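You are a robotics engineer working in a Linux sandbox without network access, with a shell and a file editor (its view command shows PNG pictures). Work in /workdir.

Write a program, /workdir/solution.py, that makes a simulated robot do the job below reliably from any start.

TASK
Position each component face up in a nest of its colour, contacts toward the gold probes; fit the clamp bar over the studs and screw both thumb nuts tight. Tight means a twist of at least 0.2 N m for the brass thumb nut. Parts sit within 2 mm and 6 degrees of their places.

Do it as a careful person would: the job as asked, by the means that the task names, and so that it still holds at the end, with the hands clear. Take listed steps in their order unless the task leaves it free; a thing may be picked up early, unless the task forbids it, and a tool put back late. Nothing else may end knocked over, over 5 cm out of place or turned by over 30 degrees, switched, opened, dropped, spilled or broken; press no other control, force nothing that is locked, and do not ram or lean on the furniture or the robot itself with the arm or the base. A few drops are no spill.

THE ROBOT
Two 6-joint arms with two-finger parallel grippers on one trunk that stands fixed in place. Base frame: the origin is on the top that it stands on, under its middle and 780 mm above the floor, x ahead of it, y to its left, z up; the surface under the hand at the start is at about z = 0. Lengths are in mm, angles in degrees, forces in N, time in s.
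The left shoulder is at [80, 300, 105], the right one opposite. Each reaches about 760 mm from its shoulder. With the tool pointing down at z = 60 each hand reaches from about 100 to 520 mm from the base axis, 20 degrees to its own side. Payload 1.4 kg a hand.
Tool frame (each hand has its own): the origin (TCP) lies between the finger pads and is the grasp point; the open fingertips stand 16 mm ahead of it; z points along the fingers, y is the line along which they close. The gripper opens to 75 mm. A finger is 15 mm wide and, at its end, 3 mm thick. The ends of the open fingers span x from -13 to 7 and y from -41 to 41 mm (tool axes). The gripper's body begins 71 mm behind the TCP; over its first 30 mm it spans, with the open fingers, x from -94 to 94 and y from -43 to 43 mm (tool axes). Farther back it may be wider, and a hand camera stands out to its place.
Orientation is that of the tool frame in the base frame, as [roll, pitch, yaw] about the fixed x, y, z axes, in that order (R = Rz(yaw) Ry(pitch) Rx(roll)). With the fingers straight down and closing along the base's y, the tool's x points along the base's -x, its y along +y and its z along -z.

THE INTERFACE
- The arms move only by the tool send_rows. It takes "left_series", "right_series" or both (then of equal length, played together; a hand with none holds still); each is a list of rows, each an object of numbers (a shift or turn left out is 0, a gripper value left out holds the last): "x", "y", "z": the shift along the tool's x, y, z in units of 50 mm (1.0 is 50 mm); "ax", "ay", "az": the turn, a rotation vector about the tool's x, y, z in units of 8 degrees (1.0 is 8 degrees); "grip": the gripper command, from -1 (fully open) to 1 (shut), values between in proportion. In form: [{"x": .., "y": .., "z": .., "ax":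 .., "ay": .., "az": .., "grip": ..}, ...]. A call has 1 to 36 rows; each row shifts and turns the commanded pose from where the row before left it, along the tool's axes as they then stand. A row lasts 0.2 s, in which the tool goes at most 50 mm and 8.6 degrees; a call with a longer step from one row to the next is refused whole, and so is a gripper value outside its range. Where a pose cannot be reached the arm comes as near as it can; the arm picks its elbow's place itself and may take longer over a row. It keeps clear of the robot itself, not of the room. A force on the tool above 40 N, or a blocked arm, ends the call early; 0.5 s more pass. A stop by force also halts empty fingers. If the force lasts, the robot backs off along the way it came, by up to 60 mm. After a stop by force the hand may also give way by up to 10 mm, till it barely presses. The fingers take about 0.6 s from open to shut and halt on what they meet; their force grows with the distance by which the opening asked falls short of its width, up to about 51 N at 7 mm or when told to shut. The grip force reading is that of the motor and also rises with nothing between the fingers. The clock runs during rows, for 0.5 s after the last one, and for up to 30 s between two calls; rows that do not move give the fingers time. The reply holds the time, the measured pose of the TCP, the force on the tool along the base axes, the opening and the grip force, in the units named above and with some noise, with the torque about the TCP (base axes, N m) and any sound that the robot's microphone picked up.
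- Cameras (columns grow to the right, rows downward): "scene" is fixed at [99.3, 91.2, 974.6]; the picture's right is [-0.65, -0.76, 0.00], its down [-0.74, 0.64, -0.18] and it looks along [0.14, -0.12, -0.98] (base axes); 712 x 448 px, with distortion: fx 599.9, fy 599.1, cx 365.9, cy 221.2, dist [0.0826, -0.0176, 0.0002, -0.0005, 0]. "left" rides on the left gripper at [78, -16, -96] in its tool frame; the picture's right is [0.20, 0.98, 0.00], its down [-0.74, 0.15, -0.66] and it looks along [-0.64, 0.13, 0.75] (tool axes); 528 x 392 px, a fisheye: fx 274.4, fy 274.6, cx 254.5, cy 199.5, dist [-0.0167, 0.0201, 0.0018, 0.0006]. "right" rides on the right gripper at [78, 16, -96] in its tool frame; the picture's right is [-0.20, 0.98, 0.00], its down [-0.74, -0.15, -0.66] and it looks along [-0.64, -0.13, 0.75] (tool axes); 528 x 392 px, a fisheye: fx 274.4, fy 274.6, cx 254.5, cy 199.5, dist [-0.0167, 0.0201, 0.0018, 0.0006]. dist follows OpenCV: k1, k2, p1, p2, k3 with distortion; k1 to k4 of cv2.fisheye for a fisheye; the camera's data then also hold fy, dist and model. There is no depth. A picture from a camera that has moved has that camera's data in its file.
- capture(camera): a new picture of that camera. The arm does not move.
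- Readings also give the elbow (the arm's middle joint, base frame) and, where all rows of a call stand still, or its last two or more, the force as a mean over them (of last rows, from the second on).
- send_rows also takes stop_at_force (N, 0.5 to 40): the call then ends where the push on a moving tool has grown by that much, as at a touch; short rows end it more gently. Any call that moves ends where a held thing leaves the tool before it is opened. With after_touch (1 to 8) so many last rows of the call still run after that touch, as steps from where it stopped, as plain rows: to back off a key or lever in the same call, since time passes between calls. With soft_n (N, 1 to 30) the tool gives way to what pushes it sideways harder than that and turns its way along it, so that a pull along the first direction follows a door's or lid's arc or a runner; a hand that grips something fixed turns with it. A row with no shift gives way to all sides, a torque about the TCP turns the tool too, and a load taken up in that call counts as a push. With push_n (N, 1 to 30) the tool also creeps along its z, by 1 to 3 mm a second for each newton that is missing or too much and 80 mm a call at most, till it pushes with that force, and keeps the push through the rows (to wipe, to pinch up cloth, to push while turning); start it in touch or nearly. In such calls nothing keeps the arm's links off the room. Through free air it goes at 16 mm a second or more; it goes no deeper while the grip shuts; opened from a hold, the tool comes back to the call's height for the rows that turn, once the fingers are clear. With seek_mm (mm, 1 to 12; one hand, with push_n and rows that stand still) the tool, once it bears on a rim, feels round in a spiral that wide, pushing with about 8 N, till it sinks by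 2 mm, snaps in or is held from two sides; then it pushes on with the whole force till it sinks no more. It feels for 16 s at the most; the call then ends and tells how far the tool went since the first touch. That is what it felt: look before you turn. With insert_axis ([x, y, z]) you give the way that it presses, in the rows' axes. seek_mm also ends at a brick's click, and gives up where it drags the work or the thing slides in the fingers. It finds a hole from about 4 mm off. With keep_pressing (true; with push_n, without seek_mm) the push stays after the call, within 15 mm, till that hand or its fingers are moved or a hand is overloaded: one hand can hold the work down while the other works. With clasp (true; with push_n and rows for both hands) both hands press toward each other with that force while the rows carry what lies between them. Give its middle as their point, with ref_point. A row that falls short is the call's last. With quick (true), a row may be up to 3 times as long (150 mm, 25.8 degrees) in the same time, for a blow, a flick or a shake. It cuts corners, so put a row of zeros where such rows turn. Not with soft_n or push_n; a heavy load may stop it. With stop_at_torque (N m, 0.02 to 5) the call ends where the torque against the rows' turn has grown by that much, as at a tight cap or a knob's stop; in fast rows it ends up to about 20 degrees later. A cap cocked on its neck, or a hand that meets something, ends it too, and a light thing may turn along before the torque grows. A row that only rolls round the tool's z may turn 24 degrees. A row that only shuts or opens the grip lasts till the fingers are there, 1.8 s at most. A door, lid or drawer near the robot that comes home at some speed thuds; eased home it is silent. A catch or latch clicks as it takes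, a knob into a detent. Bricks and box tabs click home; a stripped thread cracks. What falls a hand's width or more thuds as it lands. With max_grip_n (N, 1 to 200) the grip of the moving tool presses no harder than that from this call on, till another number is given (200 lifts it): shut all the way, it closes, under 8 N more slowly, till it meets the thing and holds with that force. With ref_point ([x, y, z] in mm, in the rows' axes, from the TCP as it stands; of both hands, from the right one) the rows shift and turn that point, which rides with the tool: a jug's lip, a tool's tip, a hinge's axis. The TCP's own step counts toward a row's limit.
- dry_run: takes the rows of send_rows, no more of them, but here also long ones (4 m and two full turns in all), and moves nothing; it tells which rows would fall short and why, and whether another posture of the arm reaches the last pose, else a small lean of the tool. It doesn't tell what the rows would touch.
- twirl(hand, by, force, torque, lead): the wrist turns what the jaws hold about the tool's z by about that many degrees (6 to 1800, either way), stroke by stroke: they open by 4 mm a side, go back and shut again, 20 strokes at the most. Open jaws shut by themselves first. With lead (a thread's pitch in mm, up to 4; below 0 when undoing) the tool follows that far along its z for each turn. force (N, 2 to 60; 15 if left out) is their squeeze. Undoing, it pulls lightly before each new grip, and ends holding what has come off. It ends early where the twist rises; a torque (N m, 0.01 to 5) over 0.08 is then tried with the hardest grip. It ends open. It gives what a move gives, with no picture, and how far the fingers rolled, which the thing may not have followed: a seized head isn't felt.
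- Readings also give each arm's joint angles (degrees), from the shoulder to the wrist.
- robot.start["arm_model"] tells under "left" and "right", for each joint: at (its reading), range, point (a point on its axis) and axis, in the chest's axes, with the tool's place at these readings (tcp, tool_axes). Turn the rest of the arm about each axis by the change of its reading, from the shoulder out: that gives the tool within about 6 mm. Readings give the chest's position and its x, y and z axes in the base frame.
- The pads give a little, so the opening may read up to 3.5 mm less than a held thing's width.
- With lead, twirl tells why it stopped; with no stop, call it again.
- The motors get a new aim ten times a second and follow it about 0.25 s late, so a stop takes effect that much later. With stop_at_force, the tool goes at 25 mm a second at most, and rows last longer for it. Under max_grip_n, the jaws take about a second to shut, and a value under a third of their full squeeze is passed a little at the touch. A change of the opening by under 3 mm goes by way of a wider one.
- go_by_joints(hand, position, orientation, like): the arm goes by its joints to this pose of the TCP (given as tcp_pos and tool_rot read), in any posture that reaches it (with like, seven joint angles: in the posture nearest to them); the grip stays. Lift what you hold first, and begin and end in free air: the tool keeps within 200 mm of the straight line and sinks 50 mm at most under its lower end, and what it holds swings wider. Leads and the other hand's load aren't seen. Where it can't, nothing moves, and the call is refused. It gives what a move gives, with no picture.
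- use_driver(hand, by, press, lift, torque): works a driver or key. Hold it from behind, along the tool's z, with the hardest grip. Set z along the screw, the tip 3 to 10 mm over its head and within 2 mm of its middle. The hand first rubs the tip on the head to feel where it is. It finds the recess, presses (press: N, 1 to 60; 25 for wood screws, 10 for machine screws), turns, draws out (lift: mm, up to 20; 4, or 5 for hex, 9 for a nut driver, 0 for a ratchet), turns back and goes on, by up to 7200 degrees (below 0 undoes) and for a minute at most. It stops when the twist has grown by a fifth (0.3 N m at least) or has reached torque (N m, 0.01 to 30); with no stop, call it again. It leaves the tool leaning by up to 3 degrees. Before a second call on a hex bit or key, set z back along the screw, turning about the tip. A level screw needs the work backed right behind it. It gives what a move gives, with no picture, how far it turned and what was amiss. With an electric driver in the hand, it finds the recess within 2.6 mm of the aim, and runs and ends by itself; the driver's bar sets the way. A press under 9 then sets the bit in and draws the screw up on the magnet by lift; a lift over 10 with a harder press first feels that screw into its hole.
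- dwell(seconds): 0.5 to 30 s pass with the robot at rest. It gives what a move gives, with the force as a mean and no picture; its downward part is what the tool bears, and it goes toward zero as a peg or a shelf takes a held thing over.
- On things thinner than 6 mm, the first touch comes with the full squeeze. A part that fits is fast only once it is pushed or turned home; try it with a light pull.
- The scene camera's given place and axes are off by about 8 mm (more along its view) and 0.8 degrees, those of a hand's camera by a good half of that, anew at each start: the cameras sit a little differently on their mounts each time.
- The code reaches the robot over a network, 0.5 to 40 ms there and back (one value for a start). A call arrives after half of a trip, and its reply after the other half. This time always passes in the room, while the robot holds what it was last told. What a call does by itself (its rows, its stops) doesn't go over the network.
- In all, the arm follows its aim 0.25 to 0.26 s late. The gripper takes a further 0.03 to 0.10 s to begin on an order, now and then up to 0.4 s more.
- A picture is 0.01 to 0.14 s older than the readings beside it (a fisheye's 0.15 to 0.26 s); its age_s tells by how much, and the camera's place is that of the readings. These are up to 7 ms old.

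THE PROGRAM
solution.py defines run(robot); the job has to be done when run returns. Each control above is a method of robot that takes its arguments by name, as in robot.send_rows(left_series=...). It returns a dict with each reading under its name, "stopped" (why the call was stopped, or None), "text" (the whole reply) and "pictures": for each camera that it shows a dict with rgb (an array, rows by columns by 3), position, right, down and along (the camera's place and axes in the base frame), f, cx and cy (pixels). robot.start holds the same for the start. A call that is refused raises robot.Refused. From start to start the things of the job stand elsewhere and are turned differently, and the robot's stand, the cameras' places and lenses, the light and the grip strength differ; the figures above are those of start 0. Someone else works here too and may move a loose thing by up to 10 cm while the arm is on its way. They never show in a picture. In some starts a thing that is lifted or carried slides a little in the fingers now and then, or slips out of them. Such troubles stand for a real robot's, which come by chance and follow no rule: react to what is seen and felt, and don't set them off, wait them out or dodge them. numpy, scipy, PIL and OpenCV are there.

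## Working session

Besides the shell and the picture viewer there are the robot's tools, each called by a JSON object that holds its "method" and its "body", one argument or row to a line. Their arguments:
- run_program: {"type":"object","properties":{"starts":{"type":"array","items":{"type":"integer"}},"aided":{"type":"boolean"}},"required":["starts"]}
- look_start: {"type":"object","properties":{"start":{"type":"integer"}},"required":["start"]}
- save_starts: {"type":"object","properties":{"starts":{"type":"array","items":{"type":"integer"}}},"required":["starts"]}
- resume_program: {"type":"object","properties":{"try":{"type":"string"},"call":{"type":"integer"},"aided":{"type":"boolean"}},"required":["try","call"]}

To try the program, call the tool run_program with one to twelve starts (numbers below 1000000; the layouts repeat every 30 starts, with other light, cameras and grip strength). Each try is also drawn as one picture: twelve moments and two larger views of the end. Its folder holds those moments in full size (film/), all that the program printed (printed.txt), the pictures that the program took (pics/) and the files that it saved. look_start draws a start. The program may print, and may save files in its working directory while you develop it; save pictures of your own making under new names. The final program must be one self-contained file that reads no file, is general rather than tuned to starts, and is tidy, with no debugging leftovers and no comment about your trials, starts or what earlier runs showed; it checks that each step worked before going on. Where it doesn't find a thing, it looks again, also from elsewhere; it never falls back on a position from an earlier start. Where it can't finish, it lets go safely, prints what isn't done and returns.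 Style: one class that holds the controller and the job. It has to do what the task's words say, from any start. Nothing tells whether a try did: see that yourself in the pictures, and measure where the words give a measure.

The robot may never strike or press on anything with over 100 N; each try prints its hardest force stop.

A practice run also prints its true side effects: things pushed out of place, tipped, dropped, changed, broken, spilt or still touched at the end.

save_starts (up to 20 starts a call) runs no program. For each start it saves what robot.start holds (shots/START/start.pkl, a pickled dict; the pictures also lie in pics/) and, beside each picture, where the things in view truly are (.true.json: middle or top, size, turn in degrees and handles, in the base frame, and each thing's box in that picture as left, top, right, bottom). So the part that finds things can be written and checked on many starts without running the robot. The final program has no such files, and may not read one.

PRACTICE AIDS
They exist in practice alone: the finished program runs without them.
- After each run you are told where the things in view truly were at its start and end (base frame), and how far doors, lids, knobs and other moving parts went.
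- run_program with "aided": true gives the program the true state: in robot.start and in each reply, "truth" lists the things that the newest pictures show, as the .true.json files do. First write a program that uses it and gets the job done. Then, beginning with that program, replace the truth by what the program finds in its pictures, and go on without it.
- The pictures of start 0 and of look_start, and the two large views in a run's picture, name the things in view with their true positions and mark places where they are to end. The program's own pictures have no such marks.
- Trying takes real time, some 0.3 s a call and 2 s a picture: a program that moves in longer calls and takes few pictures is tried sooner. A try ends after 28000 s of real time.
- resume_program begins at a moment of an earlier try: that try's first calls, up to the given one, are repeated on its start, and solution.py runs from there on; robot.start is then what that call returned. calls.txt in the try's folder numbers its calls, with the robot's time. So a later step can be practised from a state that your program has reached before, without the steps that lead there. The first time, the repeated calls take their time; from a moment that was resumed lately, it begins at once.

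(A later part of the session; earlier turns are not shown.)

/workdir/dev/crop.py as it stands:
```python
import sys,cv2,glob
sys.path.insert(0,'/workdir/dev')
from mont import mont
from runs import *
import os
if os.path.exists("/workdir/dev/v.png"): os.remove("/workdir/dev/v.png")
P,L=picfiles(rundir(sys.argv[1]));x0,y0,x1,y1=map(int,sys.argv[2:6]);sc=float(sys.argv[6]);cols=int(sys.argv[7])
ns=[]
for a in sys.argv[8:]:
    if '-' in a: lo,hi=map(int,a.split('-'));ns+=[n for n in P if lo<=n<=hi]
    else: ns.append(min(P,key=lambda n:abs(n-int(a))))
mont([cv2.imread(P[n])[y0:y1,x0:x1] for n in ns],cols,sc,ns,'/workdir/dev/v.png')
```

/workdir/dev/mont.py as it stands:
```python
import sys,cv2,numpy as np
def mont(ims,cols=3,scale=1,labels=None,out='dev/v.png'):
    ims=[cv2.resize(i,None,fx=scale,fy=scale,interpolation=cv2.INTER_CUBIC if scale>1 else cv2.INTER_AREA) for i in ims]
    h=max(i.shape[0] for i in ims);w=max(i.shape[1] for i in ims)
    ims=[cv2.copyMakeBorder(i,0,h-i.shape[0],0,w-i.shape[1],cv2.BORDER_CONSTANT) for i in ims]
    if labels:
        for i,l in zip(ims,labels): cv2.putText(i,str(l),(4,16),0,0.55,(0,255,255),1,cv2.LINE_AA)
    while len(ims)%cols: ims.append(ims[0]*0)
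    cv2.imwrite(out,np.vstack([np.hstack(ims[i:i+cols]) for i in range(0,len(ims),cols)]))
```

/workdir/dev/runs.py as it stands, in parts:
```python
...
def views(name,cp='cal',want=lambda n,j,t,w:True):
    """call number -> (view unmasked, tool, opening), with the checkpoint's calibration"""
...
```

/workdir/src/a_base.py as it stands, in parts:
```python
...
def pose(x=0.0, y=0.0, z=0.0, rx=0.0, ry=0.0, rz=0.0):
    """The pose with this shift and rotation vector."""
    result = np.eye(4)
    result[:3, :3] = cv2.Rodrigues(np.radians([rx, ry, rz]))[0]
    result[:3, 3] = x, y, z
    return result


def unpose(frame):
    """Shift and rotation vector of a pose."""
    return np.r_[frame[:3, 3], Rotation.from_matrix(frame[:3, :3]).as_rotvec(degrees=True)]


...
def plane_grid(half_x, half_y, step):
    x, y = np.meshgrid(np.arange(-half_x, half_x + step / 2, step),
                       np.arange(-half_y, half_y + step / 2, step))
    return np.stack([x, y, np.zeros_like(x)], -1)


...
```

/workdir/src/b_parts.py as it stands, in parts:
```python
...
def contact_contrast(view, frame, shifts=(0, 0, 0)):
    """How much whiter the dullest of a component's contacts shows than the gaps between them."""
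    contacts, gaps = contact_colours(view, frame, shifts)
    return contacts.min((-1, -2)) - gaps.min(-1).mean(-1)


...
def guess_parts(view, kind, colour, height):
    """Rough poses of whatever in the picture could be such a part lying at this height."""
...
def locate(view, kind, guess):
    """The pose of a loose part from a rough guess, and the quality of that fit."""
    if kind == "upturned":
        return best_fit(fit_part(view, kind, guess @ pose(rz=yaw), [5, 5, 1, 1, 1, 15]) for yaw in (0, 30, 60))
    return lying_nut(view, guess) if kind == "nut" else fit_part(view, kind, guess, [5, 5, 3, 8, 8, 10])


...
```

```bash
cd /workdir && sed -n 520,958p src/d_job.py
```

```text
                    continue
                tool = self.resting_tool(part, spot)
                margin = reach_margin(self.arm, pose(z=20) @ tool)
                if margin > 6 and roomy(tool) and (not finishes or any(
                        reach_margin(each.arm, pose(z=20) @ spot @ each.grasp.tool) > 12
                        and roomy(spot @ each.grasp.tool) for each in finishes)):
                    choices.append((margin, spot))
            for _, spot in sorted(choices, key=lambda pair: -pair[0]):
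                if self.can_go(self.resting_tool(part, spot)):
                    given.append(spot)
                    yield spot
                    break

    # ---- handling

    def track(self, part):
        """Update the pose of a loose part from a new view, unless a bin hides it."""
        view, fits = self.without_lookalikes(self.look(), part), []
        for shift in [np.zeros(3), *circle(6) * 6]:
            fits.append(fit_part(view, part.kind, pose(*shift) @ part.pose, [4, 4, 1.5, 1, 1, 3]))
            if fits[-1][1] > SURE[part.kind]:
                break
        found, quality = best_fit(fits)
        log("  pick", len(fits), unpose(found), round(quality, 2))  # dev
        sight = np.linspace(part.pose[:3, 3], view.pose[:3, 3], 20)
        if quality < SURE[part.kind] and clearance(sight, bin_solids(self.scene)) < 10:
            return
        if quality < SURE[part.kind] - 0.1:
            raise Trouble("it is no longer where it was seen")
        part.pose = at_rest(view, part.kind, found)

    def pick(self, part, grasp, opening):
        """Close in on a part under the camera's guidance and grip it."""
        self.misses.append(part.pose @ grasp)
        self.travel(part.pose @ grasp, opening=opening)
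        above = SIZE[part.kind][2] - GRIP_HEIGHT[part.kind]
        for height in (above + 16, above + 2, 0.0):
            self.track(part)
            goal = part.pose @ grasp @ pose(z=-height)
            if self.at_fixture(goal) and part.pose[2, 3] > NEST_FLOOR - 3:
                goal[2, 3] = max(goal[2, 3], GUIDE_TOP + TIP + 1)
            if not self.nudge(goal, stride=20.0) or (self.tool() - goal)[2, 3] > (9 if height else 5):
                raise Trouble("the hand did not get to it")
        self.settle(goal, [0.8, 2.0, 0.9, 2, 2, 2])
        if norm((goal - self.tool())[:3, 3]) > 4.5:
            raise Trouble("something is in the way of the hand")
        part.in_hand = inv(grasp)
        part.in_hand[:3, 3] = (inv(self.tool()) @ part.pose)[:3, 3] * [1, 0, 1]
        self.jaws(0.0, max_grip_n=200 if part.kind in ("bar", "nut") else 25)
        log("  width", self.read("gripper_width"), self.read("finger_force"))  # dev
        self.held = part
        self.scene = masked(self.scene, [apply(part.pose, corners(SIZE[part.kind] + [6, 6, 0]))])
        self.check_hold()
        self.misses.pop()

    def check_hold(self):
        if not -4.0 < self.read("gripper_width") - 2 * SIZE[self.held.kind][1] < 8.0:
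            if self.held.kind == "component":
                self.upturned.pose = self.tool() @ self.held.in_hand
            self.release(13.0)
            raise Trouble("it is not in the fingers")

    def along_sight(self, in_hand, deeper):
        """A pose in the hand, moved along the camera's line of sight to lie so much deeper."""
        sight = (in_hand - self.arm.mount)[:3, 3]
        return pose(*sight * deeper / sight[2]) @ in_hand

    def watch(self):
        """See in one picture how the part sits in the hand and where the fixture is.

        That tells too little of a small part's depth and tilt in the fingers, so these are kept.
        """
        view = self.look()
        self.check_hold()
        part, tool, small = self.held, self.tool(), self.held.kind in FACE
        expected, plain, tilt = tool @ part.in_hand, self.without_lookalikes(view, part), 1 if small else 6
        found, quality = fit_part(plain, part.kind, expected, [3, 0.5, 3, 0.5, tilt, 0.5])
        first = quality  # dev
        if quality < SURE[part.kind]:
            starts = [expected @ pose(x, 0, -2, ry=tilt * turn) for x in range(-8, 9, 4) for turn in (-2, 0, 2)]
            found, quality = best_fit(fit_part(plain, part.kind, start, [3, 1, 3, 2, tilt, 2]) for start in starts)
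        log("   in hand", unpose(inv(expected) @ found), round(first, 3), round(quality, 3), self.read("gripper_width"))  # dev
        if quality < SURE[part.kind] - 0.1:
            raise Trouble("it has shifted in the fingers")
        found = inv(tool) @ found
        if small:
            was, face = (frame @ pose(z=FACE[part.kind]) for frame in (part.in_hand, found))
            face = self.along_sight(face, (was - face)[2, 3])
            found = pose(*(face - was)[:3, 3]) @ part.in_hand
        part.in_hand, self.seen = found, self.seen_fixture(view)

    def release(self, gap):
        part, self.held = self.held, None
        part.pose = self.tool() @ part.in_hand
        self.jaws(max(2 * SIZE[part.kind][1], self.read("gripper_width")) + gap)

    def lower(self, tool):
        """Ease the held part down to the table. Tells whether it got there."""
        self.move(pose(z=10) @ tool, stride=12.0)
        log("  lower", (self.tool() - tool)[:3, 3], self.read("ft_force"))  # dev
        if (self.tool() - tool)[2, 3] < 22:
            self.nudge(pose(z=-1) @ tool, stride=4.0)
            log("  lower", (self.tool() - tool)[:3, 3], self.read("ft_force"))  # dev
        return (self.tool() - tool)[2, 3] < 14

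    def tip_over(self, part):
        """Sweep the fingertips across a part that stands on its edge, so that it falls on what was its top."""
        top, way = apply(part.pose, SIZE[part.kind][2] / 2 * UP) + 4 * UP, unit(part.pose[:3, 2] * [1, 1, 0])
        start, end = (with_tips_at(pointing_down(yaw=self.yaw()), top + length * way) for length in (-22, 12))
        self.travel(start, opening=10.0)
        self.nudge(start, stride=15.0)
        self.nudge(end, stride=6.0)

    def put_down(self, part, finishes=()):
        """Set the part in the hand down on a bare spot of the table."""
        self.rise()
        for spot in self.free_spots(part, finishes):
            log("  spot", unpose(spot))  # dev
            tool = self.resting_tool(part, spot)
            arrived = self.travel(tool)
            self.check_hold()
            view = masked(self.look(), [apply(self.tool() @ part.in_hand, corners(SIZE[part.kind]))], 10)
            spots = pixels(view, self.footprint(part, spot))
            shown = sample(cv2.erode(view.free, np.ones((15, 15))), spots)
            blocked = np.mean(shown > sample(bare_mask(view, self.ground), spots))
            log("  blocked", blocked)  # dev
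            if arrived and blocked < 0.03 and self.lower(tool):
                self.release(13.0)
                self.move(self.tool() @ pose(z=-15))
                if part.kind == "upturned" and tilt_of(part.pose) > 60:
                    self.tip_over(part)
                return
        raise Trouble("there is no room to put it down")

    def take(self, part, view):
        """Pick up a part that a view shows. Tells whether the grasp suits its place; else it is put down again."""
        for _ in range(ATTEMPTS):
            pick = self.plan(part, view)
            self.use(pick.arm)
            if self.can_go(part.pose @ pick.grasp.tool):
                break
        else:
            raise Trouble("it lies where no hand can take it")
        symmetric = part.kind != "component"
        spin = pose(rz=pick.grasp.yaw * symmetric)
        part.pose = part.pose @ spin
        self.pick(part, inv(spin) @ pick.grasp.tool, pick.grasp.opening)
        if pick.finish:
            part.place = pick.finish.place @ pose(rz=pick.finish.grasp.yaw * symmetric)
        else:
            self.put_down(part, pick.finishes)
        return pick.finish is not None

    def fetch(self, part):
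        """Get a part into a hand in a grasp that suits its place, by way of the table if need be."""
        for _ in range(ATTEMPTS):
            found, view = part, self.find(part)
            if view is None and part.kind == "component" and self.upturned.pose is not None:
                found, view = self.upturned, self.find(self.upturned)
            if view is None:
                raise Trouble("it was not found")
            if self.take(found, view):
                return
        raise Trouble("no grasp was found that suits its place")

    # ---- fitting

    def over_place(self, height, x=0.0, y=0.0):
        """The tool pose that has the held part at this offset from its place."""
        return self.seen @ self.held.place @ pose(x, y, height) @ inv(self.held.in_hand)

    def offset(self):
        """How far the held part is from its place, along that place's axes."""
        return (inv(self.seen @ self.held.place) @ self.tool() @ self.held.in_hand)[:3, 3]

    def feel_depth(self):
        """Rest the held part off centre on its guides or stud, which tells how deep it sits in the fingers."""
        part, entry, aside = self.held, ENTRY[self.held.kind], (3.5, 3.5)
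        for _ in range(3):
            self.move(self.over_place(entry + 6, *aside), stride=20.0)
            self.nudge(self.over_place(entry - 7, *aside), stride=4.0)
            self.watch()
            log("    felt", self.offset(), self.read("ft_force"), truth(self))  # dev
            if norm(self.read("ft_torque")[:2]) > BODY_TOUCH:
                break
            if norm(self.offset()[:2] - aside) < 3:
                part.in_hand = self.along_sight(part.in_hand, np.clip(self.offset()[2] - entry, -5, 7))
                log("    held", part.in_hand[:3, 3] - TIP * UP)  # dev
                return
        raise Trouble("something is in the way of the hand")

    def jiggle(self, way):
        """Twist and tap the held part where it bears on a rim, while urging it along a way."""
        part = self.held
        start, twist = self.arm.command @ part.in_hand, np.degrees(0.8 / SIZE[part.kind][0])
        steps = [pose(*way * (0.5 + count / 6), 4 * (count % 2 == 0), rz=twist * (-1) ** count) for count in range(6)]
        self.play([start @ step @ inv(part.in_hand) for step in np.repeat([*steps, pose(*way / 2)], 2, 0)])

    def fingers_bear(self):
        """Whether a component hangs right over its nest, and only the fingers stand on the guides."""
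        aside = apply(inv(self.seen @ self.held.place) @ self.tool(), TIP * UP)[0]
        return self.held.kind == "component" and abs(aside) > 1.8 and np.all(np.abs(self.offset()) < [0.7, 0.7, 4.5])

    def press_below(self, height, aim, watched):
        """Press the held part toward its place. Tells whether it came below a height over that place."""
        self.nudge(self.over_place(height - 5.5, aim), stride=4.0)
        for count in range(3):
            if count:
                lack = [aim, 0] - self.offset()[:2]
                log("  JIGGLE")  # dev
                self.jiggle(np.clip(lack, -3, 3) + 1.5 * unit(lack))
            if watched:
                self.watch()
            log("    at", self.offset(), self.read("ft_force"), truth(self))  # dev
            if self.offset()[2] < height or (count and self.fingers_bear()):
                return True
        return False

    def insert(self):
        """Lower the held part into its place, trying again while it catches on the rim."""
        kind, self.seen = self.held.kind, self.fixture
        entry, stages = ENTRY[kind], STAGES[kind]
        self.travel(self.over_place(entry + 10))
        self.watch()
        self.misses.append(self.over_place(0))
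        for aim in (0, 0, 0.8, -0.8):
            log("  AIM", aim)  # dev
            if 180 - tilt_of(self.over_place(0)) > MOST_LEAN:
                raise Trouble("it sits too far askew in the fingers")
            if kind in FACE:
                self.feel_depth()
            if not self.move(self.over_place(entry + 9), stride=20.0):
                raise Trouble("the hand did not get to its place")
            for above in (6.0, 3.5, 1.5):
                if above > 3:
                    self.watch()
                self.nudge(self.over_place(entry + above, aim))
            if all(self.press_below(stage, aim, stage == stages[0]) for stage in stages):
                return
        raise Trouble("it does not go into its place")

    def gap_under(self, view, nut, seat):
        """How far above the bar a view shows a nut on its stud; None if it does not show it there."""
        view = self.without_lookalikes(view, nut)
        found, quality = best_fit(fit_part(view, "nut", seat @ pose(z=gap), [0.03, 0.03, 3, 0.02, 0.02, 0.02])
                                  for gap in (2, 9))
        gap = (inv(seat) @ found)[2, 3]
        log("  gap", round(gap, 2), round(quality, 2), unpose(inv(self.tool()) @ found)[:3])  # dev
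        return max(gap, 0.0) if quality > SURE["nut"] - 0.3 and -3 < gap < ENTRY["nut"] + 2 else None

    def shows_in_place(self, view, part):
        place = self.seen_fixture(view) @ part.place
        if part.kind == "nut":
            return self.gap_under(view, part, place) is not None
        found, quality = fit_part(view, part.kind, place, [1, 1, 1, 3, 3, 3])
        miss = unpose(inv(place) @ found)
        log("  check", part.name, miss, round(quality, 2), truth(self, part))  # dev
        return quality > SURE[part.kind] - 0.05 and np.all(np.abs(miss) < [2.2, 2.2, 2.5, 5, 5, 5.5])

    def lies_flat(self, part):
        """Whether the fingertips, pressed on a component, find it down in its nest and not on the guides."""
        if part.kind != "component":
            return True
        top = apply(self.fixture @ part.place, LABEL_TOP * UP)
        tool = with_tips_at(self.hover(with_tips_at(self.tool(), top), 0.0), top)
        self.travel(tool, GUIDE_TOP + 18, 10.0)
        self.nudge(pose(z=-6) @ tool, stride=5.0)
        tips = apply(inv(self.seen_fixture(self.look()) @ part.place) @ self.tool(), FINGER)
        log("  touch", tips[:4].mean(0)[:2], tips[:, 2].min().round(2), round(180 - tilt_of(tool)), self.read("ft_force"), truth(self, part))  # dev
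        self.move(pose(z=15) @ tool, stride=10.0)
        self.jaws(45.0)
        return abs(tips[:, 2].min() - LABEL_TOP) < 1.5

    def confirm(self, part, view):
        """Check a fitted part, from elsewhere too if this view leaves a doubt; else count it as loose."""
        spot = (self.fixture @ part.place)[:3, 3]
        views = itertools.chain([view], (self.look_down_on(spot, turn) for turn in (-40, 40)))
        if not any(self.shows_in_place(each, part) for each in views):
            self.fitted = [other for other in self.fitted if other is not part]
            raise Trouble(f"the {part.name} does not sit in its place")

    def fell_into_place(self, part):
        """Whether a part that left the fingers over the fixture sits in one of its free places."""
        if part.pose is None or not self.at_fixture(part.pose):
            return False
        view = self.look_down_on(self.fixture[:3, 3])
        for place in self.free_places(part):
            part.place = place
            if self.shows_in_place(view, part):
                return True
        return False

    def fit(self, part):
        """Bring a part to its place and let go of it."""
        if any(other is part for other in self.fitted):
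            return
        log("FIT", part.name)  # dev
        if not (self.fell_into_place(part) and self.lies_flat(part)):
            self.fetch(part)
            self.insert()
            self.release(9.0)
            self.move(pose(z=20) @ self.tool(), stride=10.0)
            if not self.lies_flat(part):
                raise Trouble("it does not lie flat")
            self.misses.pop()
        self.fitted.append(part)
        self.confirm(part, self.look())

    def check_all(self, parts):
        """See that these parts are all still in their places, and put back what is not."""
        for part in parts:
            self.fit(part)
        view = self.look_down_on(self.fixture[:3, 3])
        for part in parts:
            self.confirm(part, view)

    # ---- screwing

    def stroke_yaws(self, nut):
        """Put the better arm to work on a nut, and give the tool's yaws along one stroke of it."""
        stud = (self.fixture @ nut.place)[:3, 3]

        def tool(yaw, above=0.0):
            return pointing_down(*stud + (GRIP_HEIGHT["nut"] + TIP + above) * UP, yaw)

        def in_reach(arm):
            return longest_run(bearing(arm, stud) + np.arange(96, -97, -8), lambda yaw: min(
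                reach_margin(arm, tool(yaw, above)) for above in (0, 25)) > 2)

        for arm in sorted(self.arms, key=lambda arm: -len(in_reach(arm)) * (2 if arm is self.arm else 1)):
            self.use(arm)
            self.rise()
            yaws = longest_run(in_reach(arm), lambda yaw: self.can_go(tool(yaw, -3)))
            if len(yaws) > 4:
                log("  yaws", self.arm.hand, np.array(yaws)[[0, -1]] - bearing(self.arm, stud))  # dev
                return yaws
        raise Trouble("no hand has room to turn it")

    def twist(self, last_yaw):
        """Turn the gripped nut on in small steps while it resists. Gives the greatest twist it held."""
        start, twists = self.tool(), [0.0]
        room = (self.yaw() - last_yaw + 20) % 360 - 20
        for angle in np.arange(3, min(room, 75), 3):
            self.move(start @ pose(rz=angle))
            twists.append(self.read("ft_torque")[2])
            if min(twists[-2:]) > FIRM or (len(twists) > 4 and max(twists[-4:]) < SNUG / 2):
                break
        log("  twist", twists)  # dev
        return np.minimum(twists, np.roll(twists, 1)).max()

    def tighten(self, nut):
        """Run a nut down its stud, stroke by stroke, and twist it tight on the bar."""
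        self.fit(nut)
        yaws, opening = self.stroke_yaws(nut), 2 * SIZE["nut"][1] + 16
        seat, gap, holds = self.fixture @ nut.place, ENTRY["nut"] / 2, []

        def tool(yaw, above):
            return pointing_down(*seat[:3, 3] + (gap + GRIP_HEIGHT["nut"] + TIP + above) * UP, yaw)

        def sweep(way, above, **options):
            return self.play([nominal_pose(self.arm, tool(yaw, above)) for yaw in way], **options)

        self.travel(tool(yaws[0], 14), opening=opening)
        self.nudge(tool(yaws[0], 14))
        for _ in range(int(12 * 360 / (yaws[0] - yaws[-1]))):
            self.keep_step()
            view = self.look()
            seat = self.seen_fixture(view) @ nut.place
            gap = self.gap_under(view, nut, seat)
            if gap is None:
                self.confirm(nut, view)
                raise Trouble("it was lost from view")
            if holds and (holds[-1] > FIRM or len(holds) > 1):
                if gap > 2.5:
                    raise Trouble("it is stiff before it meets the bar")
                return
            if not sweep(yaws[np.argmin(np.abs(wrap(yaws - self.yaw())))::-1], 0.5):
                yaws = yaws[2:] if len(yaws) > 5 else yaws
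                continue
            self.jaws(0.0, max_grip_n=200)
            if not sweep(yaws, -3.0, stop_at_torque=SNUG) or self.read("ft_torque")[2] > SNUG:
                held = self.twist(yaws[-1])
                holds += [held] * int(held > TIGHT)
            log("   turned", self.read("ft_force"), self.read("ft_torque"), self.read("gripper_width"))  # dev
            self.play([read_pose(self.reading, self.arm.hand)], opening=opening)
        raise Trouble("it does not come tight")

    # ---- the whole job

    def recover(self):
        """After trouble: see how things stand now, with nothing left in the hand."""
        if not self.held and self.read("gripper_width") < 30:
            self.jaws(36.0)
        self.look_at_scene()
        if self.held:
            self.put_down(self.held)

    def attempt(self, title, step, *arguments):
        """Do a step, and again after any trouble. Tells whether it worked."""
        for count in range(ATTEMPTS):
            self.slack = SLACKS[count % len(SLACKS)]
            try:
                if count:
                    self.recover()
                step(*arguments)
                mark(self, "s%d" % self.robot.n)  # dev
                return True
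            except (Trouble, self.robot.Refused, ValueError, cv2.error) as trouble:
                print(f"{title}: {trouble}")
                log("TROUBLE", title, trouble)  # dev
        return False

    def steps(self):
        """The steps of the job in their order: a title, a method and its arguments."""
        nests = [pose(x, y, NEST_FLOOR, rz=90 * np.sign(y)) for x, y in NESTS]
        studs = [pose(x, 0, COLLAR_TOP + SIZE["bar"][2]) for x in (-STUD_X, STUD_X)]
        components = [make_part("component", f"{colour} component",
                                [nest for nest, own in zip(nests, self.colours) if own == colour], colour)
                      for colour in self.colours]
        bar = make_part("bar", "clamp bar", [pose(z=COLLAR_TOP)])
        nuts = [make_part("nut", "thumb nut", studs, "brass") for _ in studs]
        return [*((f"seating a {each.name}", self.fit, each) for each in components),
                ("checking the components", self.check_all, components),
                ("fitting the clamp bar", self.fit, bar),
                *(("tightening a thumb nut", self.tighten, nut) for nut in nuts)]

    def run(self):
        if not self.attempt("finding the fixture", self.look_at_scene):
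            print("Not done: the whole job.")
            return
        steps = self.steps()
        while steps and self.attempt(*steps[0]):
            steps.pop(0)
        self.attempt("clearing the hands", self.recover)
        print("Not done: " + ", ".join(step[0] for step in steps) + "." if steps else "Done.")


def run(robot):
    Job(robot).run()
```

```bash
cd /workdir && cat dev/t_up.py dev/res.py dev/drops.py dev/harness.py dev/full.py; grep -n "black" src/a_base.py; sed -n '/^def colour_mask/,/^def blobs/p' src/a_base.py
```

```text
import runs,lib
from lib import *
from mont import mont
name=sys.argv[1];ns=[int(a) for a in sys.argv[3:]];at=np.array(eval(sys.argv[2]))
j,V=runs.views(name,want=lambda n,*a:n in ns);ims=[]
for n in V:
    v=V[n].view;im=(v.rgb.clip(0,1)**.6*255).astype(np.uint8)[...,::-1].copy();m=colour_mask(v.rgb,'black')
    im=cv2.resize(im,None,fx=3,fy=3);c=cv2.findContours(cv2.resize(m,None,fx=3,fy=3,interpolation=0),1,1)[0];cv2.drawContours(im,c,-1,(255,0,255),1)
    for g in guess_parts(v,'upturned','black',2.):
        f,q=locate(v,'upturned',g);print(n,g[:2,3],unpose(f),round(q,2))
        cv2.polylines(im,[cv2.convexHull((pixels(v,apply(f,corners(SIZE['upturned'])))*3+1).astype(np.int32))],True,(0,255,0),1)
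    x,y=(pixels(v,np.r_[at,3.])*3).astype(int);ims.append(np.pad(im,((200,200),(200,200),(0,0)))[y:y+400,x:x+400])
mont(ims,3,1,list(V),'v.png')
import sys
sys.path.insert(0,'/workdir/dev')
from harness import *
def resumed(cp,first,last=None,base=None):
    def main(robot):
        class J(base or lib.Job):
            def steps(s):
                S=super().steps()
                # parts already fitted stand in for their like
                done=list(s.fitted)
                for st in S[:6]:
                    m=[p for p in done if p.name==st[2].name]
                    if m: vars(st[2]).update(vars(m[0]));s.fitted=[st[2] if p is m[0] else p for p in s.fitted];done=[p for p in done if p is not m[0]]
                return S[first:last]
        j=J.__new__(J);vars(j).update(pickle.load(open(cp,'rb')));j.robot=robot;j.reading=robot.start;j.scene=None
        for a in j.arms:
            j.reading=robot.go_by_joints(hand=a.hand,position=list(j.reading[a.hand+'_tcp_pos']),orientation=list(j.reading[a.hand+'_tool_rot']))
            a.command=lib.read_pose(robot.start,a.hand);a.parked=False
        j.run()
    return main
import sys
sys.path.insert(0,'/workdir/dev')
from harness import *
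import random
def dropper(chance,most,only_components=False):
    "practice hook: lets go of the held part now and then, in free air"
    class Dropper(lib.Job):
        count={}
        def play(s,poses,stride=30.0,opening=None,**options):
            p=s.held
            if p and opening is None and not getattr(s,'busy',False) and stride>5 and len(poses)!=14:
                z=[(lib.true_pose(lib.posture(s.arm,f),s.arm.errors)@p.in_hand)[2,3] for f in (s.arm.command,poses[-1])]
                if min(z)>30 and s.count.get(p.kind,0)<most[p.kind] and random.random()<chance[p.kind]*(2.5 if len(poses)>2 else 1):
                    s.count[p.kind]=s.count.get(p.kind,0)+1;s.busy=True
                    k=random.randrange(len(poses)//2,len(poses));way=[s.arm.command]+list(poses)
                    super().play(way[1:k+1]+[lib.between(way[k],way[k+1],random.random())],stride)
                    lib.log('DROP',p.name,lib.unpose(lib.inv(s.fixture)@s.tool()@p.in_hand)[:3].round())
                    s.jaws(2*lib.SIZE[p.kind][1]+6);s.jaws(0.0);s.busy=False
                    lib.log('  fell',[(t['centre'],t['tilt']) for t in s.reading.get('truth',[]) if p.name in t['name']])
                    return False
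            return super().play(poses,stride,opening,**options)
        def steps(s):
            return super().steps()[:7 if only_components else None]
    return lambda robot:Dropper(robot).run()
import lib, pickle, traceback, time, copy
from lib import *
class Recorder:
    def __init__(s,robot):
        s.robot=robot;s.start=robot.start;s.Refused=robot.Refused;s.calls=[];s.truth={};s.npic=0;s.n=0
    def __getattr__(s,name):
        def f(**kw):
            try: r=getattr(s.robot,name)(**kw)
            except s.robot.Refused as e:
                s.n+=1;s.calls.append((name,kw,('refused',str(e))));lib.log('REFUSED',name,e);raise
            s.n+=1
            q=dict(r);q['pictures']={k:{a:b for a,b in p.items() if a!='rgb'} for k,p in r.get('pictures',{}).items()}
            s.calls.append((name,kw,q))
            if 'time' in r: s.time=r['time']
            if r.get('truth'): s.truth=r['truth']
            return r
        return f
def harness(robot,main):
    out=open('out.txt','w');rec=Recorder(robot);rec.time=0;t0=time.time()
    def log(*a,**k): print('[%d %.0f]'%(rec.n,rec.time),*a,file=out,flush=True,**k)
    lib.log=log;lib.mark=checkpoint
    try: main(rec)
    except Exception: traceback.print_exc(file=out);traceback.print_exc()
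    log('real',round(time.time()-t0),'cpu',round(time.process_time()))
    pickle.dump(dict(start=robot.start,calls=rec.calls),open('log.pkl','wb'))
def checkpoint(job,name):
    d={k:v for k,v in vars(job).items() if k!='robot' and (k!='scene' or name=='cal')};pickle.dump(d,open(f'cp_{name}.pkl','wb'));lib.log('CHECKPOINT',name)
def restore(robot,path):
    job=Job.__new__(Job);vars(job).update(pickle.load(open(path,'rb')));job.robot=robot;return job
import sys
sys.path.insert(0,'/workdir/dev')
from harness import *
def run(robot): harness(robot,lib.run)
27:# A component that lies upturned is plain black and does not show which way is its length.
230:    if colour == "black":
def colour_mask(rgb, colour):
    smooth = cv2.GaussianBlur(rgb, (0, 0), 0.7)
    if colour == "brass":
        return brass_mask(smooth)
    if colour == "black":
        return (smooth.max(-1) + 2 * np.ptp(smooth, axis=-1) < 0.7 * np.median(smooth.max(-1))).astype(np.uint8)
    low, high, least, _ = COLOURS[colour]
    hue, saturation, value = cv2.split(cv2.cvtColor(smooth, cv2.COLOR_RGB2HSV))
    return (((hue - low) % 360 < high - low) & (saturation > least) & (value > 0.12)).astype(np.uint8)


# ------------------------------------------------------------------------------- outlines
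# An outline is a set of edge points in a thing's frame, each with the edge's direction, the
# direction out of the thing, and the colour weights that fall across it (zeros: any change).

def outline(points, along, outward, weights=(0, 0, 0)):
    return np.stack(np.broadcast_arrays(points, along, outward, weights), 1).astype(float)


def flat_outline(points, outward, weights=(0, 0, 0)):
    return outline(points, np.cross(outward, UP), outward, weights)


def rectangle(centre, half, shares, weights=(0, 0, 0)):
    """Outline of a level rectangle, with points at these shares of each half side."""
    sides = [(np.array(out), np.cross(out, UP)) for out in ((1, 0, 0), (-1, 0, 0), (0, 1, 0), (0, -1, 0))]
    return np.concatenate([
        flat_outline(centre + (out + np.outer(shares, along)) * [half[0], half[1], 0], out, weights)
        for out, along in sides])


def chroma(colour):
    """Colour weights that give this colour a high value and any grey none."""
    typical = (np.array(COLOURS[colour][3]) / 255) ** 2.2
    return unit(typical - typical.mean())


def edge_pixels(view, frame, edges):
    """Pixels of an outline, and its outward normals in the picture."""
    points, along, outward, _ = np.moveaxis(edges, 1, 0)
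    spots = pixels(view, apply(frame, points))
    normals = unit(pixels(view, apply(frame, points + 0.1 * along)) - spots)[:, ::-1] * [1, -1]
    side = ((pixels(view, apply(frame, points + 0.1 * outward)) - spots) * normals).sum(1)
    return spots, normals * np.sign(side)[:, None]


def find_edges(view, spots, normals, weights, reach):
    """Offsets along the normals to the strongest edge within reach, and which are real edges."""
    steps = np.arange(-reach - 1.5, reach + 1.6, 0.5)
    lines = spots[:, None] + steps[:, None] * normals[:, None]
    across = (normals[:, ::-1] * [1, -1])[:, None]
    smooth = cv2.GaussianBlur(view.light, (0, 0), 0.7)
    profile = sum(sample(smooth, lines + shift * across) for shift in (-1, 0, 1)) / 3
    fall, steps = profile[:, :-4] - profile[:, 4:], steps[3:-3]
    score = np.where(weights.any(1)[:, None], (fall * weights[:, None]).sum(-1), norm(fall, axis=-1))
    before, here, after = score[:, :-2], score[:, 1:-1], score[:, 2:]
    strength = here / np.sqrt(profile[:, 3:-3].mean(-1) + 0.005) * ((here >= before) & (here >= after))
    best = np.arange(len(spots)), np.argmax(strength * np.exp(-0.5 * (steps / reach) ** 2), 1)
    bend = np.minimum((before - 2 * here + after)[best], -1e-9)
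    return steps[best[1]] + np.clip(0.25 * (before - after)[best] / bend, -1, 1), strength[best] > 0.035


def fit_outline(view, edges_at, prior, spread, reaches=(8, 4, 2)):
    """Fit a pose to the picture's edges. Gives it with the share and number of points that agree."""
    found = prior
    for reach in reaches:
        edges = edges_at(found)
        spots, normals = edge_pixels(view, found, edges)
        shown = sample(view.free, spots) > 0 if len(edges) else np.zeros(0, bool)
        if shown.sum() < 12:
            return prior, 0.0, 0
        edges, spots, normals = edges[shown], spots[shown], normals[shown]
        offsets, real = find_edges(view, spots, normals, edges[:, 3], reach)
        points, seen, normals = edges[real, 0], (spots + offsets[:, None] * normals)[real], normals[real]

        def residuals(frame):
            return ((pixels(view, apply(frame, points)) - seen) * normals).sum(1)

        found = refine(residuals, found, prior, spread, reach / 5)
    agree = int((np.abs(residuals(found)) < 0.9).sum())
    return found, agree / shown.sum(), agree


# -------------------------------------------------------------------------------- fingers

def finger_solids(opening):
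    """The fingers as four convex pieces, in tool axes."""
    return [(FINGER[first:first + 8] + [0, opening / 2, 0]) * [1, side, 1]
            for side in (-1, 1) for first in (0, 4)]


def with_tips_at(tool, point):
    """A tool pose, shifted to have its fingertips at a point."""
    return pose(*point - apply(tool, TIP * UP)) @ tool


def hand_points(opening):
    """Points all over the fingers, and points all over the rest of the hand's underside."""
    fingers = [solid[:, None] * share + solid * (1 - share)
               for solid in finger_solids(opening) for share in (0.25, 0.5)]
    rest = [(plane_grid(*half, 10) + middle).reshape(-1, 3) for middle, half in UNDERSIDES]
    return np.reshape(fingers, (-1, 3)), np.concatenate(rest)


def finger_outline(view, tool, opening):
    pieces = []
    for solid in finger_solids(opening):
        seen = apply(inv(view.pose) @ tool, solid)
        hull = cv2.convexHull((seen[:, :2] / seen[:, 2:]).astype(np.float32), returnPoints=False).ravel()
        for a, b in zip(hull, np.roll(hull, -1)):
            if a // 4 != b // 4 or solid[[a, b], 2].min() > 0:
                count = int(norm(solid[b] - solid[a]) / 2.5) + 2
                points = solid[a] + np.outer((np.arange(count) + 0.5) / count, solid[b] - solid[a])
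                points = points[points[:, 2] > -40]
                pieces.append(outline(points, unit(solid[b] - solid[a]), unit(points - solid.mean(0)),
                                      -unit(np.ones(3))))
    return np.concatenate(pieces)


def fit_mount(view, opening):
    """The camera's true pose in the tool frame, from a view posed at its nominal place there."""
    edges = finger_outline(view, np.eye(4), opening)
    normals = edge_pixels(view, np.eye(4), edges)[1]
    shifts = np.array(list(itertools.product(np.arange(-15, 15.1, 1.5), repeat=3)))
    spots = pixels(view, edges[:, 0] + shifts[:, None])
    smooth = cv2.GaussianBlur(view.rgb, (0, 0), 1.0)
    rise = sample(smooth, spots + 2.5 * normals) - sample(smooth, spots - 2.5 * normals)
    start = pose(*shifts[np.clip(rise, -0.03, 0.08).sum((1, 2)).argmax()])
    tool, share, _ = fit_outline(view, lambda frame: finger_outline(view, frame, opening), start,
                                 [5, 5, 5, 0.3, 0.3, 0.3], (6, 3, 2))
    return inv(tool) @ view.pose, share


# -------------------------------------------------------------------------------- fixture

def blobs(view, colour, height):
```

```bash
cd /workdir && sed -n 1,62p src/a_base.py; cd dev && python3 t_up.py 046_start54 "[290,85]" 307 311 739; cat lib.py; cat ed.py
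```

```text
"""Seat six components in the test fixture, fit the clamp bar and tighten both thumb nuts.

Lengths are in mm and angles in degrees. A pose is a 4 x 4 matrix in the world frame: the base
frame, tied to where the scene camera shows the fixture. Each hand is calibrated against the
fixture and its own fingers, and every grasp and fit is then guided by that hand's camera.
A thing's own frame has its origin in the middle of its underside.
"""
import contextlib
import itertools
from types import SimpleNamespace as Record

import cv2
import numpy as np
from numpy.linalg import inv, norm
from scipy.optimize import least_squares
from scipy.spatial.transform import Rotation
from scipy.special import erf

# The fixture: x runs through the studs, the probes stand along y = 0.
PLATE = np.array([91.7, 51.8, 17.5])        # half length, half width, top
NEST = np.array([15.3, 16.3])               # half sizes of a nest block
NEST_FLOOR, GUIDE_TOP = 26.0, 29.2
NESTS = [(x, y) for x in (-42.0, 0.0, 42.0) for y in (-22.6, 22.6)]
STUD_X, COLLAR_TOP, STUD_TOP = 76.0, 32.6, 57.0

# The loose parts: half length, half width, top. The fingers close along a part's y.
# A component that lies upturned is plain black and does not show which way is its length.
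SIZE = {"component": np.array([13.0, 12.0, 6.0]),
        "upturned": np.array([12.5, 12.5, 6.5]),
        "bar": np.array([88.0, 20.0, 10.0]),
        "nut": np.array([13.0, 13.0, 17.0])}
# On a component, whose contacts lie toward its -x: from x, to x, half width.
LABEL, CONTACT = (-7.1, 12.1, 11.12), (-13.0, -8.55, 1.85)
LABEL_TOP, CONTACT_PITCH = 6.6, 7.0
# The rims of a thumb nut: radius and height.
HUB, HEAD = [(7.0, 0.0), (7.0, 6.0)], [(12.1, 6.0), (12.5, 6.5), (12.5, 16.5), (12.1, 17.0)]
HOLE_RADIUS, BAR_HOLE = 3.1, 3.3

# Colours: range of hue, least saturation, and a typical RGB value.
COLOURS = {"red": (-20, 15, 0.45, (170, 48, 42)),
           "yellow": (40, 62, 0.6, (200, 162, 40)),
           "blue": (205, 240, 0.4, (45, 80, 155)),
           "green": (100, 143, 0.34, (45, 110, 58))}
NEST_COLOURS, BIN_COLOURS = ("red", "yellow", "blue"), ("green", "red")
BIN = np.array([75.0, 50.0, 60.0])          # the bins beside the parts: half length, half width, top

# The +y finger of a shut gripper, in tool axes: three cross-sections from the tip upward.
FINGER = np.array([[5.9, 0, 13.9], [6.4, 2.7, 14.5], [-4.0, 2.2, 13.0], [-4.6, 0, 13.8],
                   [4.7, 0, -12.1], [6.5, 7.6, -13.3], [-19.0, 7.0, -10.0], [-18.9, 0.3, -1.4],
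                   [9.7, 0, -58.0], [6.6, 25.4, -56.0], [-38.0, 18.0, -42.0], [-45.9, 0.3, -42.0]])
# The undersides of the gripper's body and of its camera: middle and half sizes.
UNDERSIDES = [((-44, 0, -62), (50, 45)), ((78, 0, -80), (16, 32))]
TIP = 14.5                                  # fingertips ahead of the TCP
FULL_OPENING = 75.0
STRAIGHT_ELBOW = 20.0                       # the elbow is kept bent beyond this reading
LENS_BLUR = 1.2                             # pixels
UP = np.array([0.0, 0.0, 1.0])


class Trouble(Exception):
    """A step did not work out."""

307 [412.39  45.83] [407.47  44.98   2.33   7.84  -3.25   5.05] 0.6
307 [468.11 148.26] [468.6  147.48  -1.23  -1.16   0.93   0.2 ] 0.8
307 [414.72 149.27] [411.82 148.26   0.24   0.79  -5.18   6.3 ] 0.69
307 [286.93  84.92] [291.66  83.78  -3.44   1.38   2.98  -1.48] 0.76
307 [198.35  38.06] [197.36  35.06  -0.78   3.56   2.32  -2.86] 0.13
307 [150.37  43.47] [147.43  41.79  -2.65  -0.22  -4.42  37.33] 0.13
307 [279.12 331.12] [279.12 331.12   2.     0.     0.     0.  ] 0.0
311 [471.    52.67] [476.98  47.7   -0.58  -1.22   3.47 -19.05] 0.72
311 [416.09  95.93] [414.76  95.32  -0.3    1.65  -0.93   0.93] 0.63
311 [470.08 147.64] [471.26 147.58  -1.15  -0.8    2.54   4.08] 0.7
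311 [416.46 148.59] [415.11 147.62  -0.06  -0.48  -1.35   3.98] 0.65
311 [292.68  82.9 ] [297.2   82.02  -3.46  -1.03   4.02  -6.18] 0.61
311 [205.77  39.52] [206.99  35.87  -5.07   4.37   0.68  30.94] 0.09
311 [157.01  43.7 ] [156.81  39.87  -4.77   1.    -1.41  56.02] 0.11
311 [273.14 284.69] [273.14 284.69   2.     0.     0.     0.  ] 0.0
739 [469.71  55.66] [479.59  49.47  -4.5    2.92   2.92  70.05] 0.79
739 [412.57  48.56] [412.74  45.47  -0.71   4.86  -2.43   8.07] 0.81
739 [414.74  99.49] [411.65  98.84   0.4   -1.83  -4.03  -2.38] 0.78
739 [286.76  87.11] [289.58  85.29  -2.39  -0.4   -1.9   -4.55] 0.8
739 [195.82  38.17] [194.19  33.06   1.41   2.52   0.38  -3.15] 0.2
import glob as _g, pickle, json, time, sys, os
for _f in sorted(_g.glob('/workdir/src/[a-z]_*.py')):
    exec(compile(open(_f).read(), _f, 'exec'))
np.set_printoptions(precision=2,suppress=True,linewidth=200)
def truth(job,part=None):
    part=part or job.held;T=[t for t in job.reading.get('truth',[]) if part.name in t['name']]
    at=(job.fixture@part.place)[:2,3]
    T=[t for t in T if norm(t['centre'][:2]-at)<28]
    return 'T'+' '.join('%d/%d'%(t['centre'][2],t['tilt']) for t in T)
def sub(path,old,new):
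    s=open('/workdir/src/'+path).read();assert s.count(old)==1,(s.count(old),old[:80]);open('/workdir/src/'+path,'w').write(s.replace(old,new))
def swap(path,start,end,new):
    "replace from the text start up to (not including) the text end"
    s=open('/workdir/src/'+path).read();assert s.count(start)==1,(s.count(start),start)
    a=s.index(start);b=s.index(end,a) if end else len(s);open('/workdir/src/'+path,'w').write(s[:a]+new+s[b:])
A,B,C,D='a_base.py','b_parts.py','c_arm.py','d_job.py'
```

```bash
cd /workdir && python3 dev/crop.py 046_start54 0 0 528 392 2 2 307 739
```

```text
(no output)
```

View /workdir/dev/v.png

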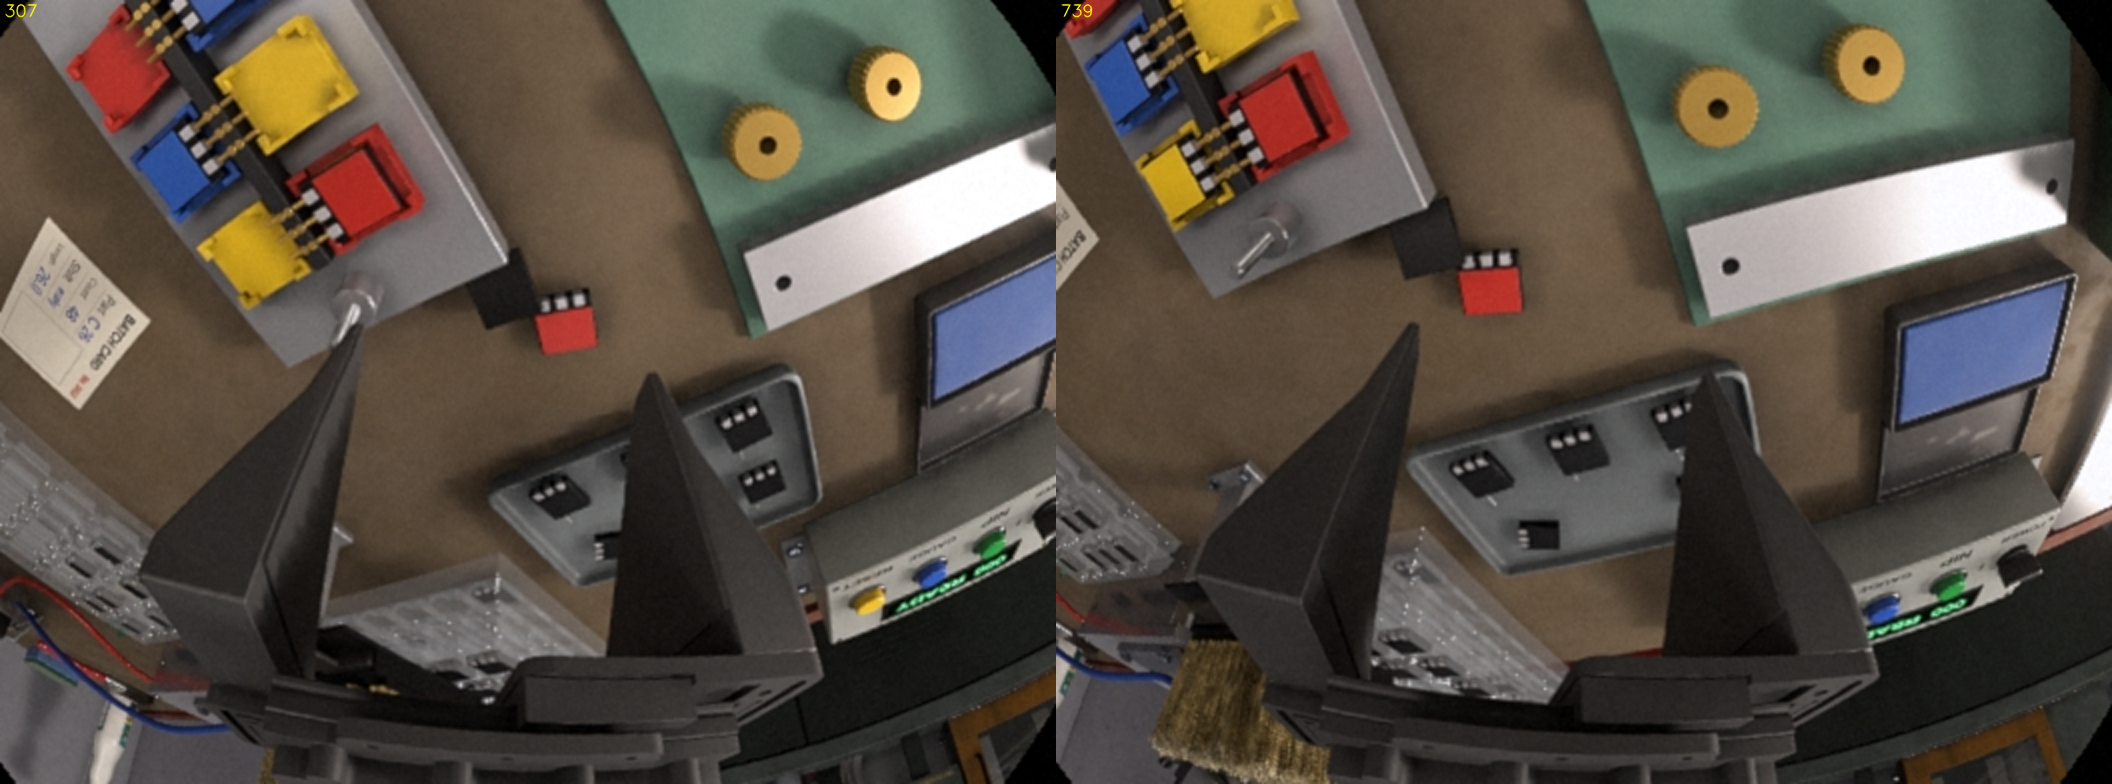

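```bash
cd /workdir/dev && cat > t_up2.py <<'E'
import runs,lib
from lib import *
name=sys.argv[1];lo,hi=int(sys.argv[2]),int(sys.argv[3])
j,V=runs.views(name,want=lambda n,*a:lo<=n<=hi)
for n in V:
    v=V[n].view
    for g in guess_parts(v,'upturned','black',2.):
        if norm((g - v.pose)[:2, 3]) > 300: continue
        t=time.time();f,q=locate(v,'upturned',g)
        if q>0.5:
            c=max(contact_contrast(v,f@pose(rz=y),plane_grid(6,6,1)).max() for y in range(0,360,5))
            print(n,unpose(f),round(q,2),round(c,2),round(norm((f-v.pose)[:3,3])),round(time.time()-t,2))
E
python3 t_up2.py 046_start54 300 420
```

```text
307 [407.47  44.98   2.33   7.84  -3.25   5.05] 0.6 0.31 297 0.41
307 [468.6  147.48  -1.23  -1.16   0.93   0.2 ] 0.8 0.41 331 0.4
307 [411.82 148.26   0.24   0.79  -5.18   6.3 ] 0.69 0.51 285 0.41
307 [291.66  83.78  -3.44   1.38   2.98  -1.48] 0.76 0.08 222 0.46
311 [414.76  95.32  -0.3    1.65  -0.93   0.93] 0.63 0.41 328 0.41
311 [415.11 147.62  -0.06  -0.48  -1.35   3.98] 0.65 0.48 328 0.4
311 [297.2   82.02  -3.46  -1.03   4.02  -6.18] 0.61 0.08 246 0.44
318 [482.04  46.83  -4.     4.69   1.57  72.97] 0.78 0.2 362 0.39
318 [412.33  41.94   0.09   4.37  -4.54   7.13] 0.67 0.43 307 0.41
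318 [413.09  94.25   0.08   1.59  -4.36   1.34] 0.62 0.53 297 0.41
318 [469.92 146.71  -0.9    1.04   1.04   1.07] 0.82 0.58 342 0.4
318 [292.02  82.5   -1.56  -0.79   3.43  -4.42] 0.74 0.1 224 0.46
318 [412.05 147.13   1.44   3.7   -4.05   1.68] 0.58 0.55 295 0.42
321 [482.68  49.59  -3.9    2.59   4.79 -12.23] 0.79 0.13 355 0.4
321 [412.81  43.71   0.01   3.81  -4.9    7.55] 0.65 0.39 299 0.41
321 [415.07  95.88  -1.03   1.12  -3.45   1.39] 0.67 0.54 292 0.42
321 [469.89 148.5   -0.97   1.45   0.89   1.96] 0.84 0.55 336 0.4
321 [293.19  83.66  -1.9   -0.75   3.77  -3.59] 0.74 0.09 215 0.46
321 [413.63 148.84   0.53   0.36  -2.67  11.77] 0.65 0.59 290 0.42
324 [484.46  49.54  -3.74   2.64   3.87 -12.78] 0.78 0.16 339 0.4
324 [415.23  43.55  -0.56   1.6   -3.63   4.54] 0.58 0.45 284 0.42
324 [415.74  96.26  -0.82   0.79  -3.93   0.49] 0.6 0.51 273 0.42
324 [294.76  83.37  -2.26   0.41   4.11  -0.33] 0.69 0.08 196 0.47
324 [412.94 149.21   1.4    4.11  -3.88   3.4 ] 0.53 0.59 268 0.42
338 [302.64  78.9   -5.47   0.96   6.78  -8.05] 0.65 0.09 277 0.41
342 [414.82  97.45  -0.32   0.86  -0.86   0.82] 0.61 0.44 325 0.39
342 [415.03 150.3   -0.63  -0.44  -2.19   8.83] 0.6 0.45 325 0.39
342 [298.61  83.2   -4.17  -1.94   9.58  -3.06] 0.71 0.08 245 0.42
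346 [302.86  79.22  -4.45   4.53   3.87  54.84] 0.51 0.07 297 0.4
349 [415.28  97.1   -0.55   1.72  -0.74   1.51] 0.6 0.44 326 0.38
349 [415.01 150.18  -0.21   0.04  -1.16   7.4 ] 0.51 0.48 324 0.38
349 [297.45  82.8   -2.69  -3.84   4.74  -5.93] 0.66 0.08 243 0.4
356 [409.93  43.56   1.15   0.58  -1.57   0.27] 0.82 0.54 256 0.42
359 [413.59  44.43   0.08  -1.67  -3.21   4.57] 0.83 0.51 249 0.42
362 [413.77  44.04  -0.84   3.64  -2.54   4.87] 0.83 0.55 239 0.43
371 [300.67  79.36  -5.65  -1.24   9.67  -8.22] 0.69 0.09 274 0.4
374 [413.1   97.94   0.11   3.81  -3.75   0.71] 0.52 0.42 325 0.38
374 [413.74 150.46   0.12   0.31  -3.64   7.11] 0.61 0.5 325 0.38
374 [296.59  83.51  -3.42  -1.91   4.15  -5.97] 0.63 0.08 244 0.41
377 [302.34  78.94  -4.77   7.91  10.16  63.24] 0.56 0.07 298 0.39
380 [300.34  81.98  -3.12   4.81   4.24  62.88] 0.52 0.07 284 0.4
395 [299.98  79.28  -4.98  -0.98   8.17  -7.5 ] 0.67 0.08 273 0.4
398 [415.13  96.65   0.03   1.99  -0.57   1.18] 0.61 0.36 344 0.38
398 [417.08 149.54  -1.08   0.11  -0.05   7.  ] 0.57 0.46 344 0.38
398 [301.96  81.22  -6.    -2.23   9.23  -6.64] 0.71 0.07 264 0.41
401 [301.27  79.93  -4.13  -4.28   8.06  -1.05] 0.54 0.08 297 0.4
404 [413.45  97.56  -0.15   3.25  -3.74   0.49] 0.52 0.44 324 0.38
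404 [414.59 150.16   0.29   0.11  -1.29   6.63] 0.67 0.46 324 0.38
404 [296.1   83.36  -2.52  -4.02   4.22  -5.1 ] 0.63 0.11 243 0.42
420 [136.88 599.51   5.6    2.83   1.26  32.61] 0.67 0.02 312 0.38
```

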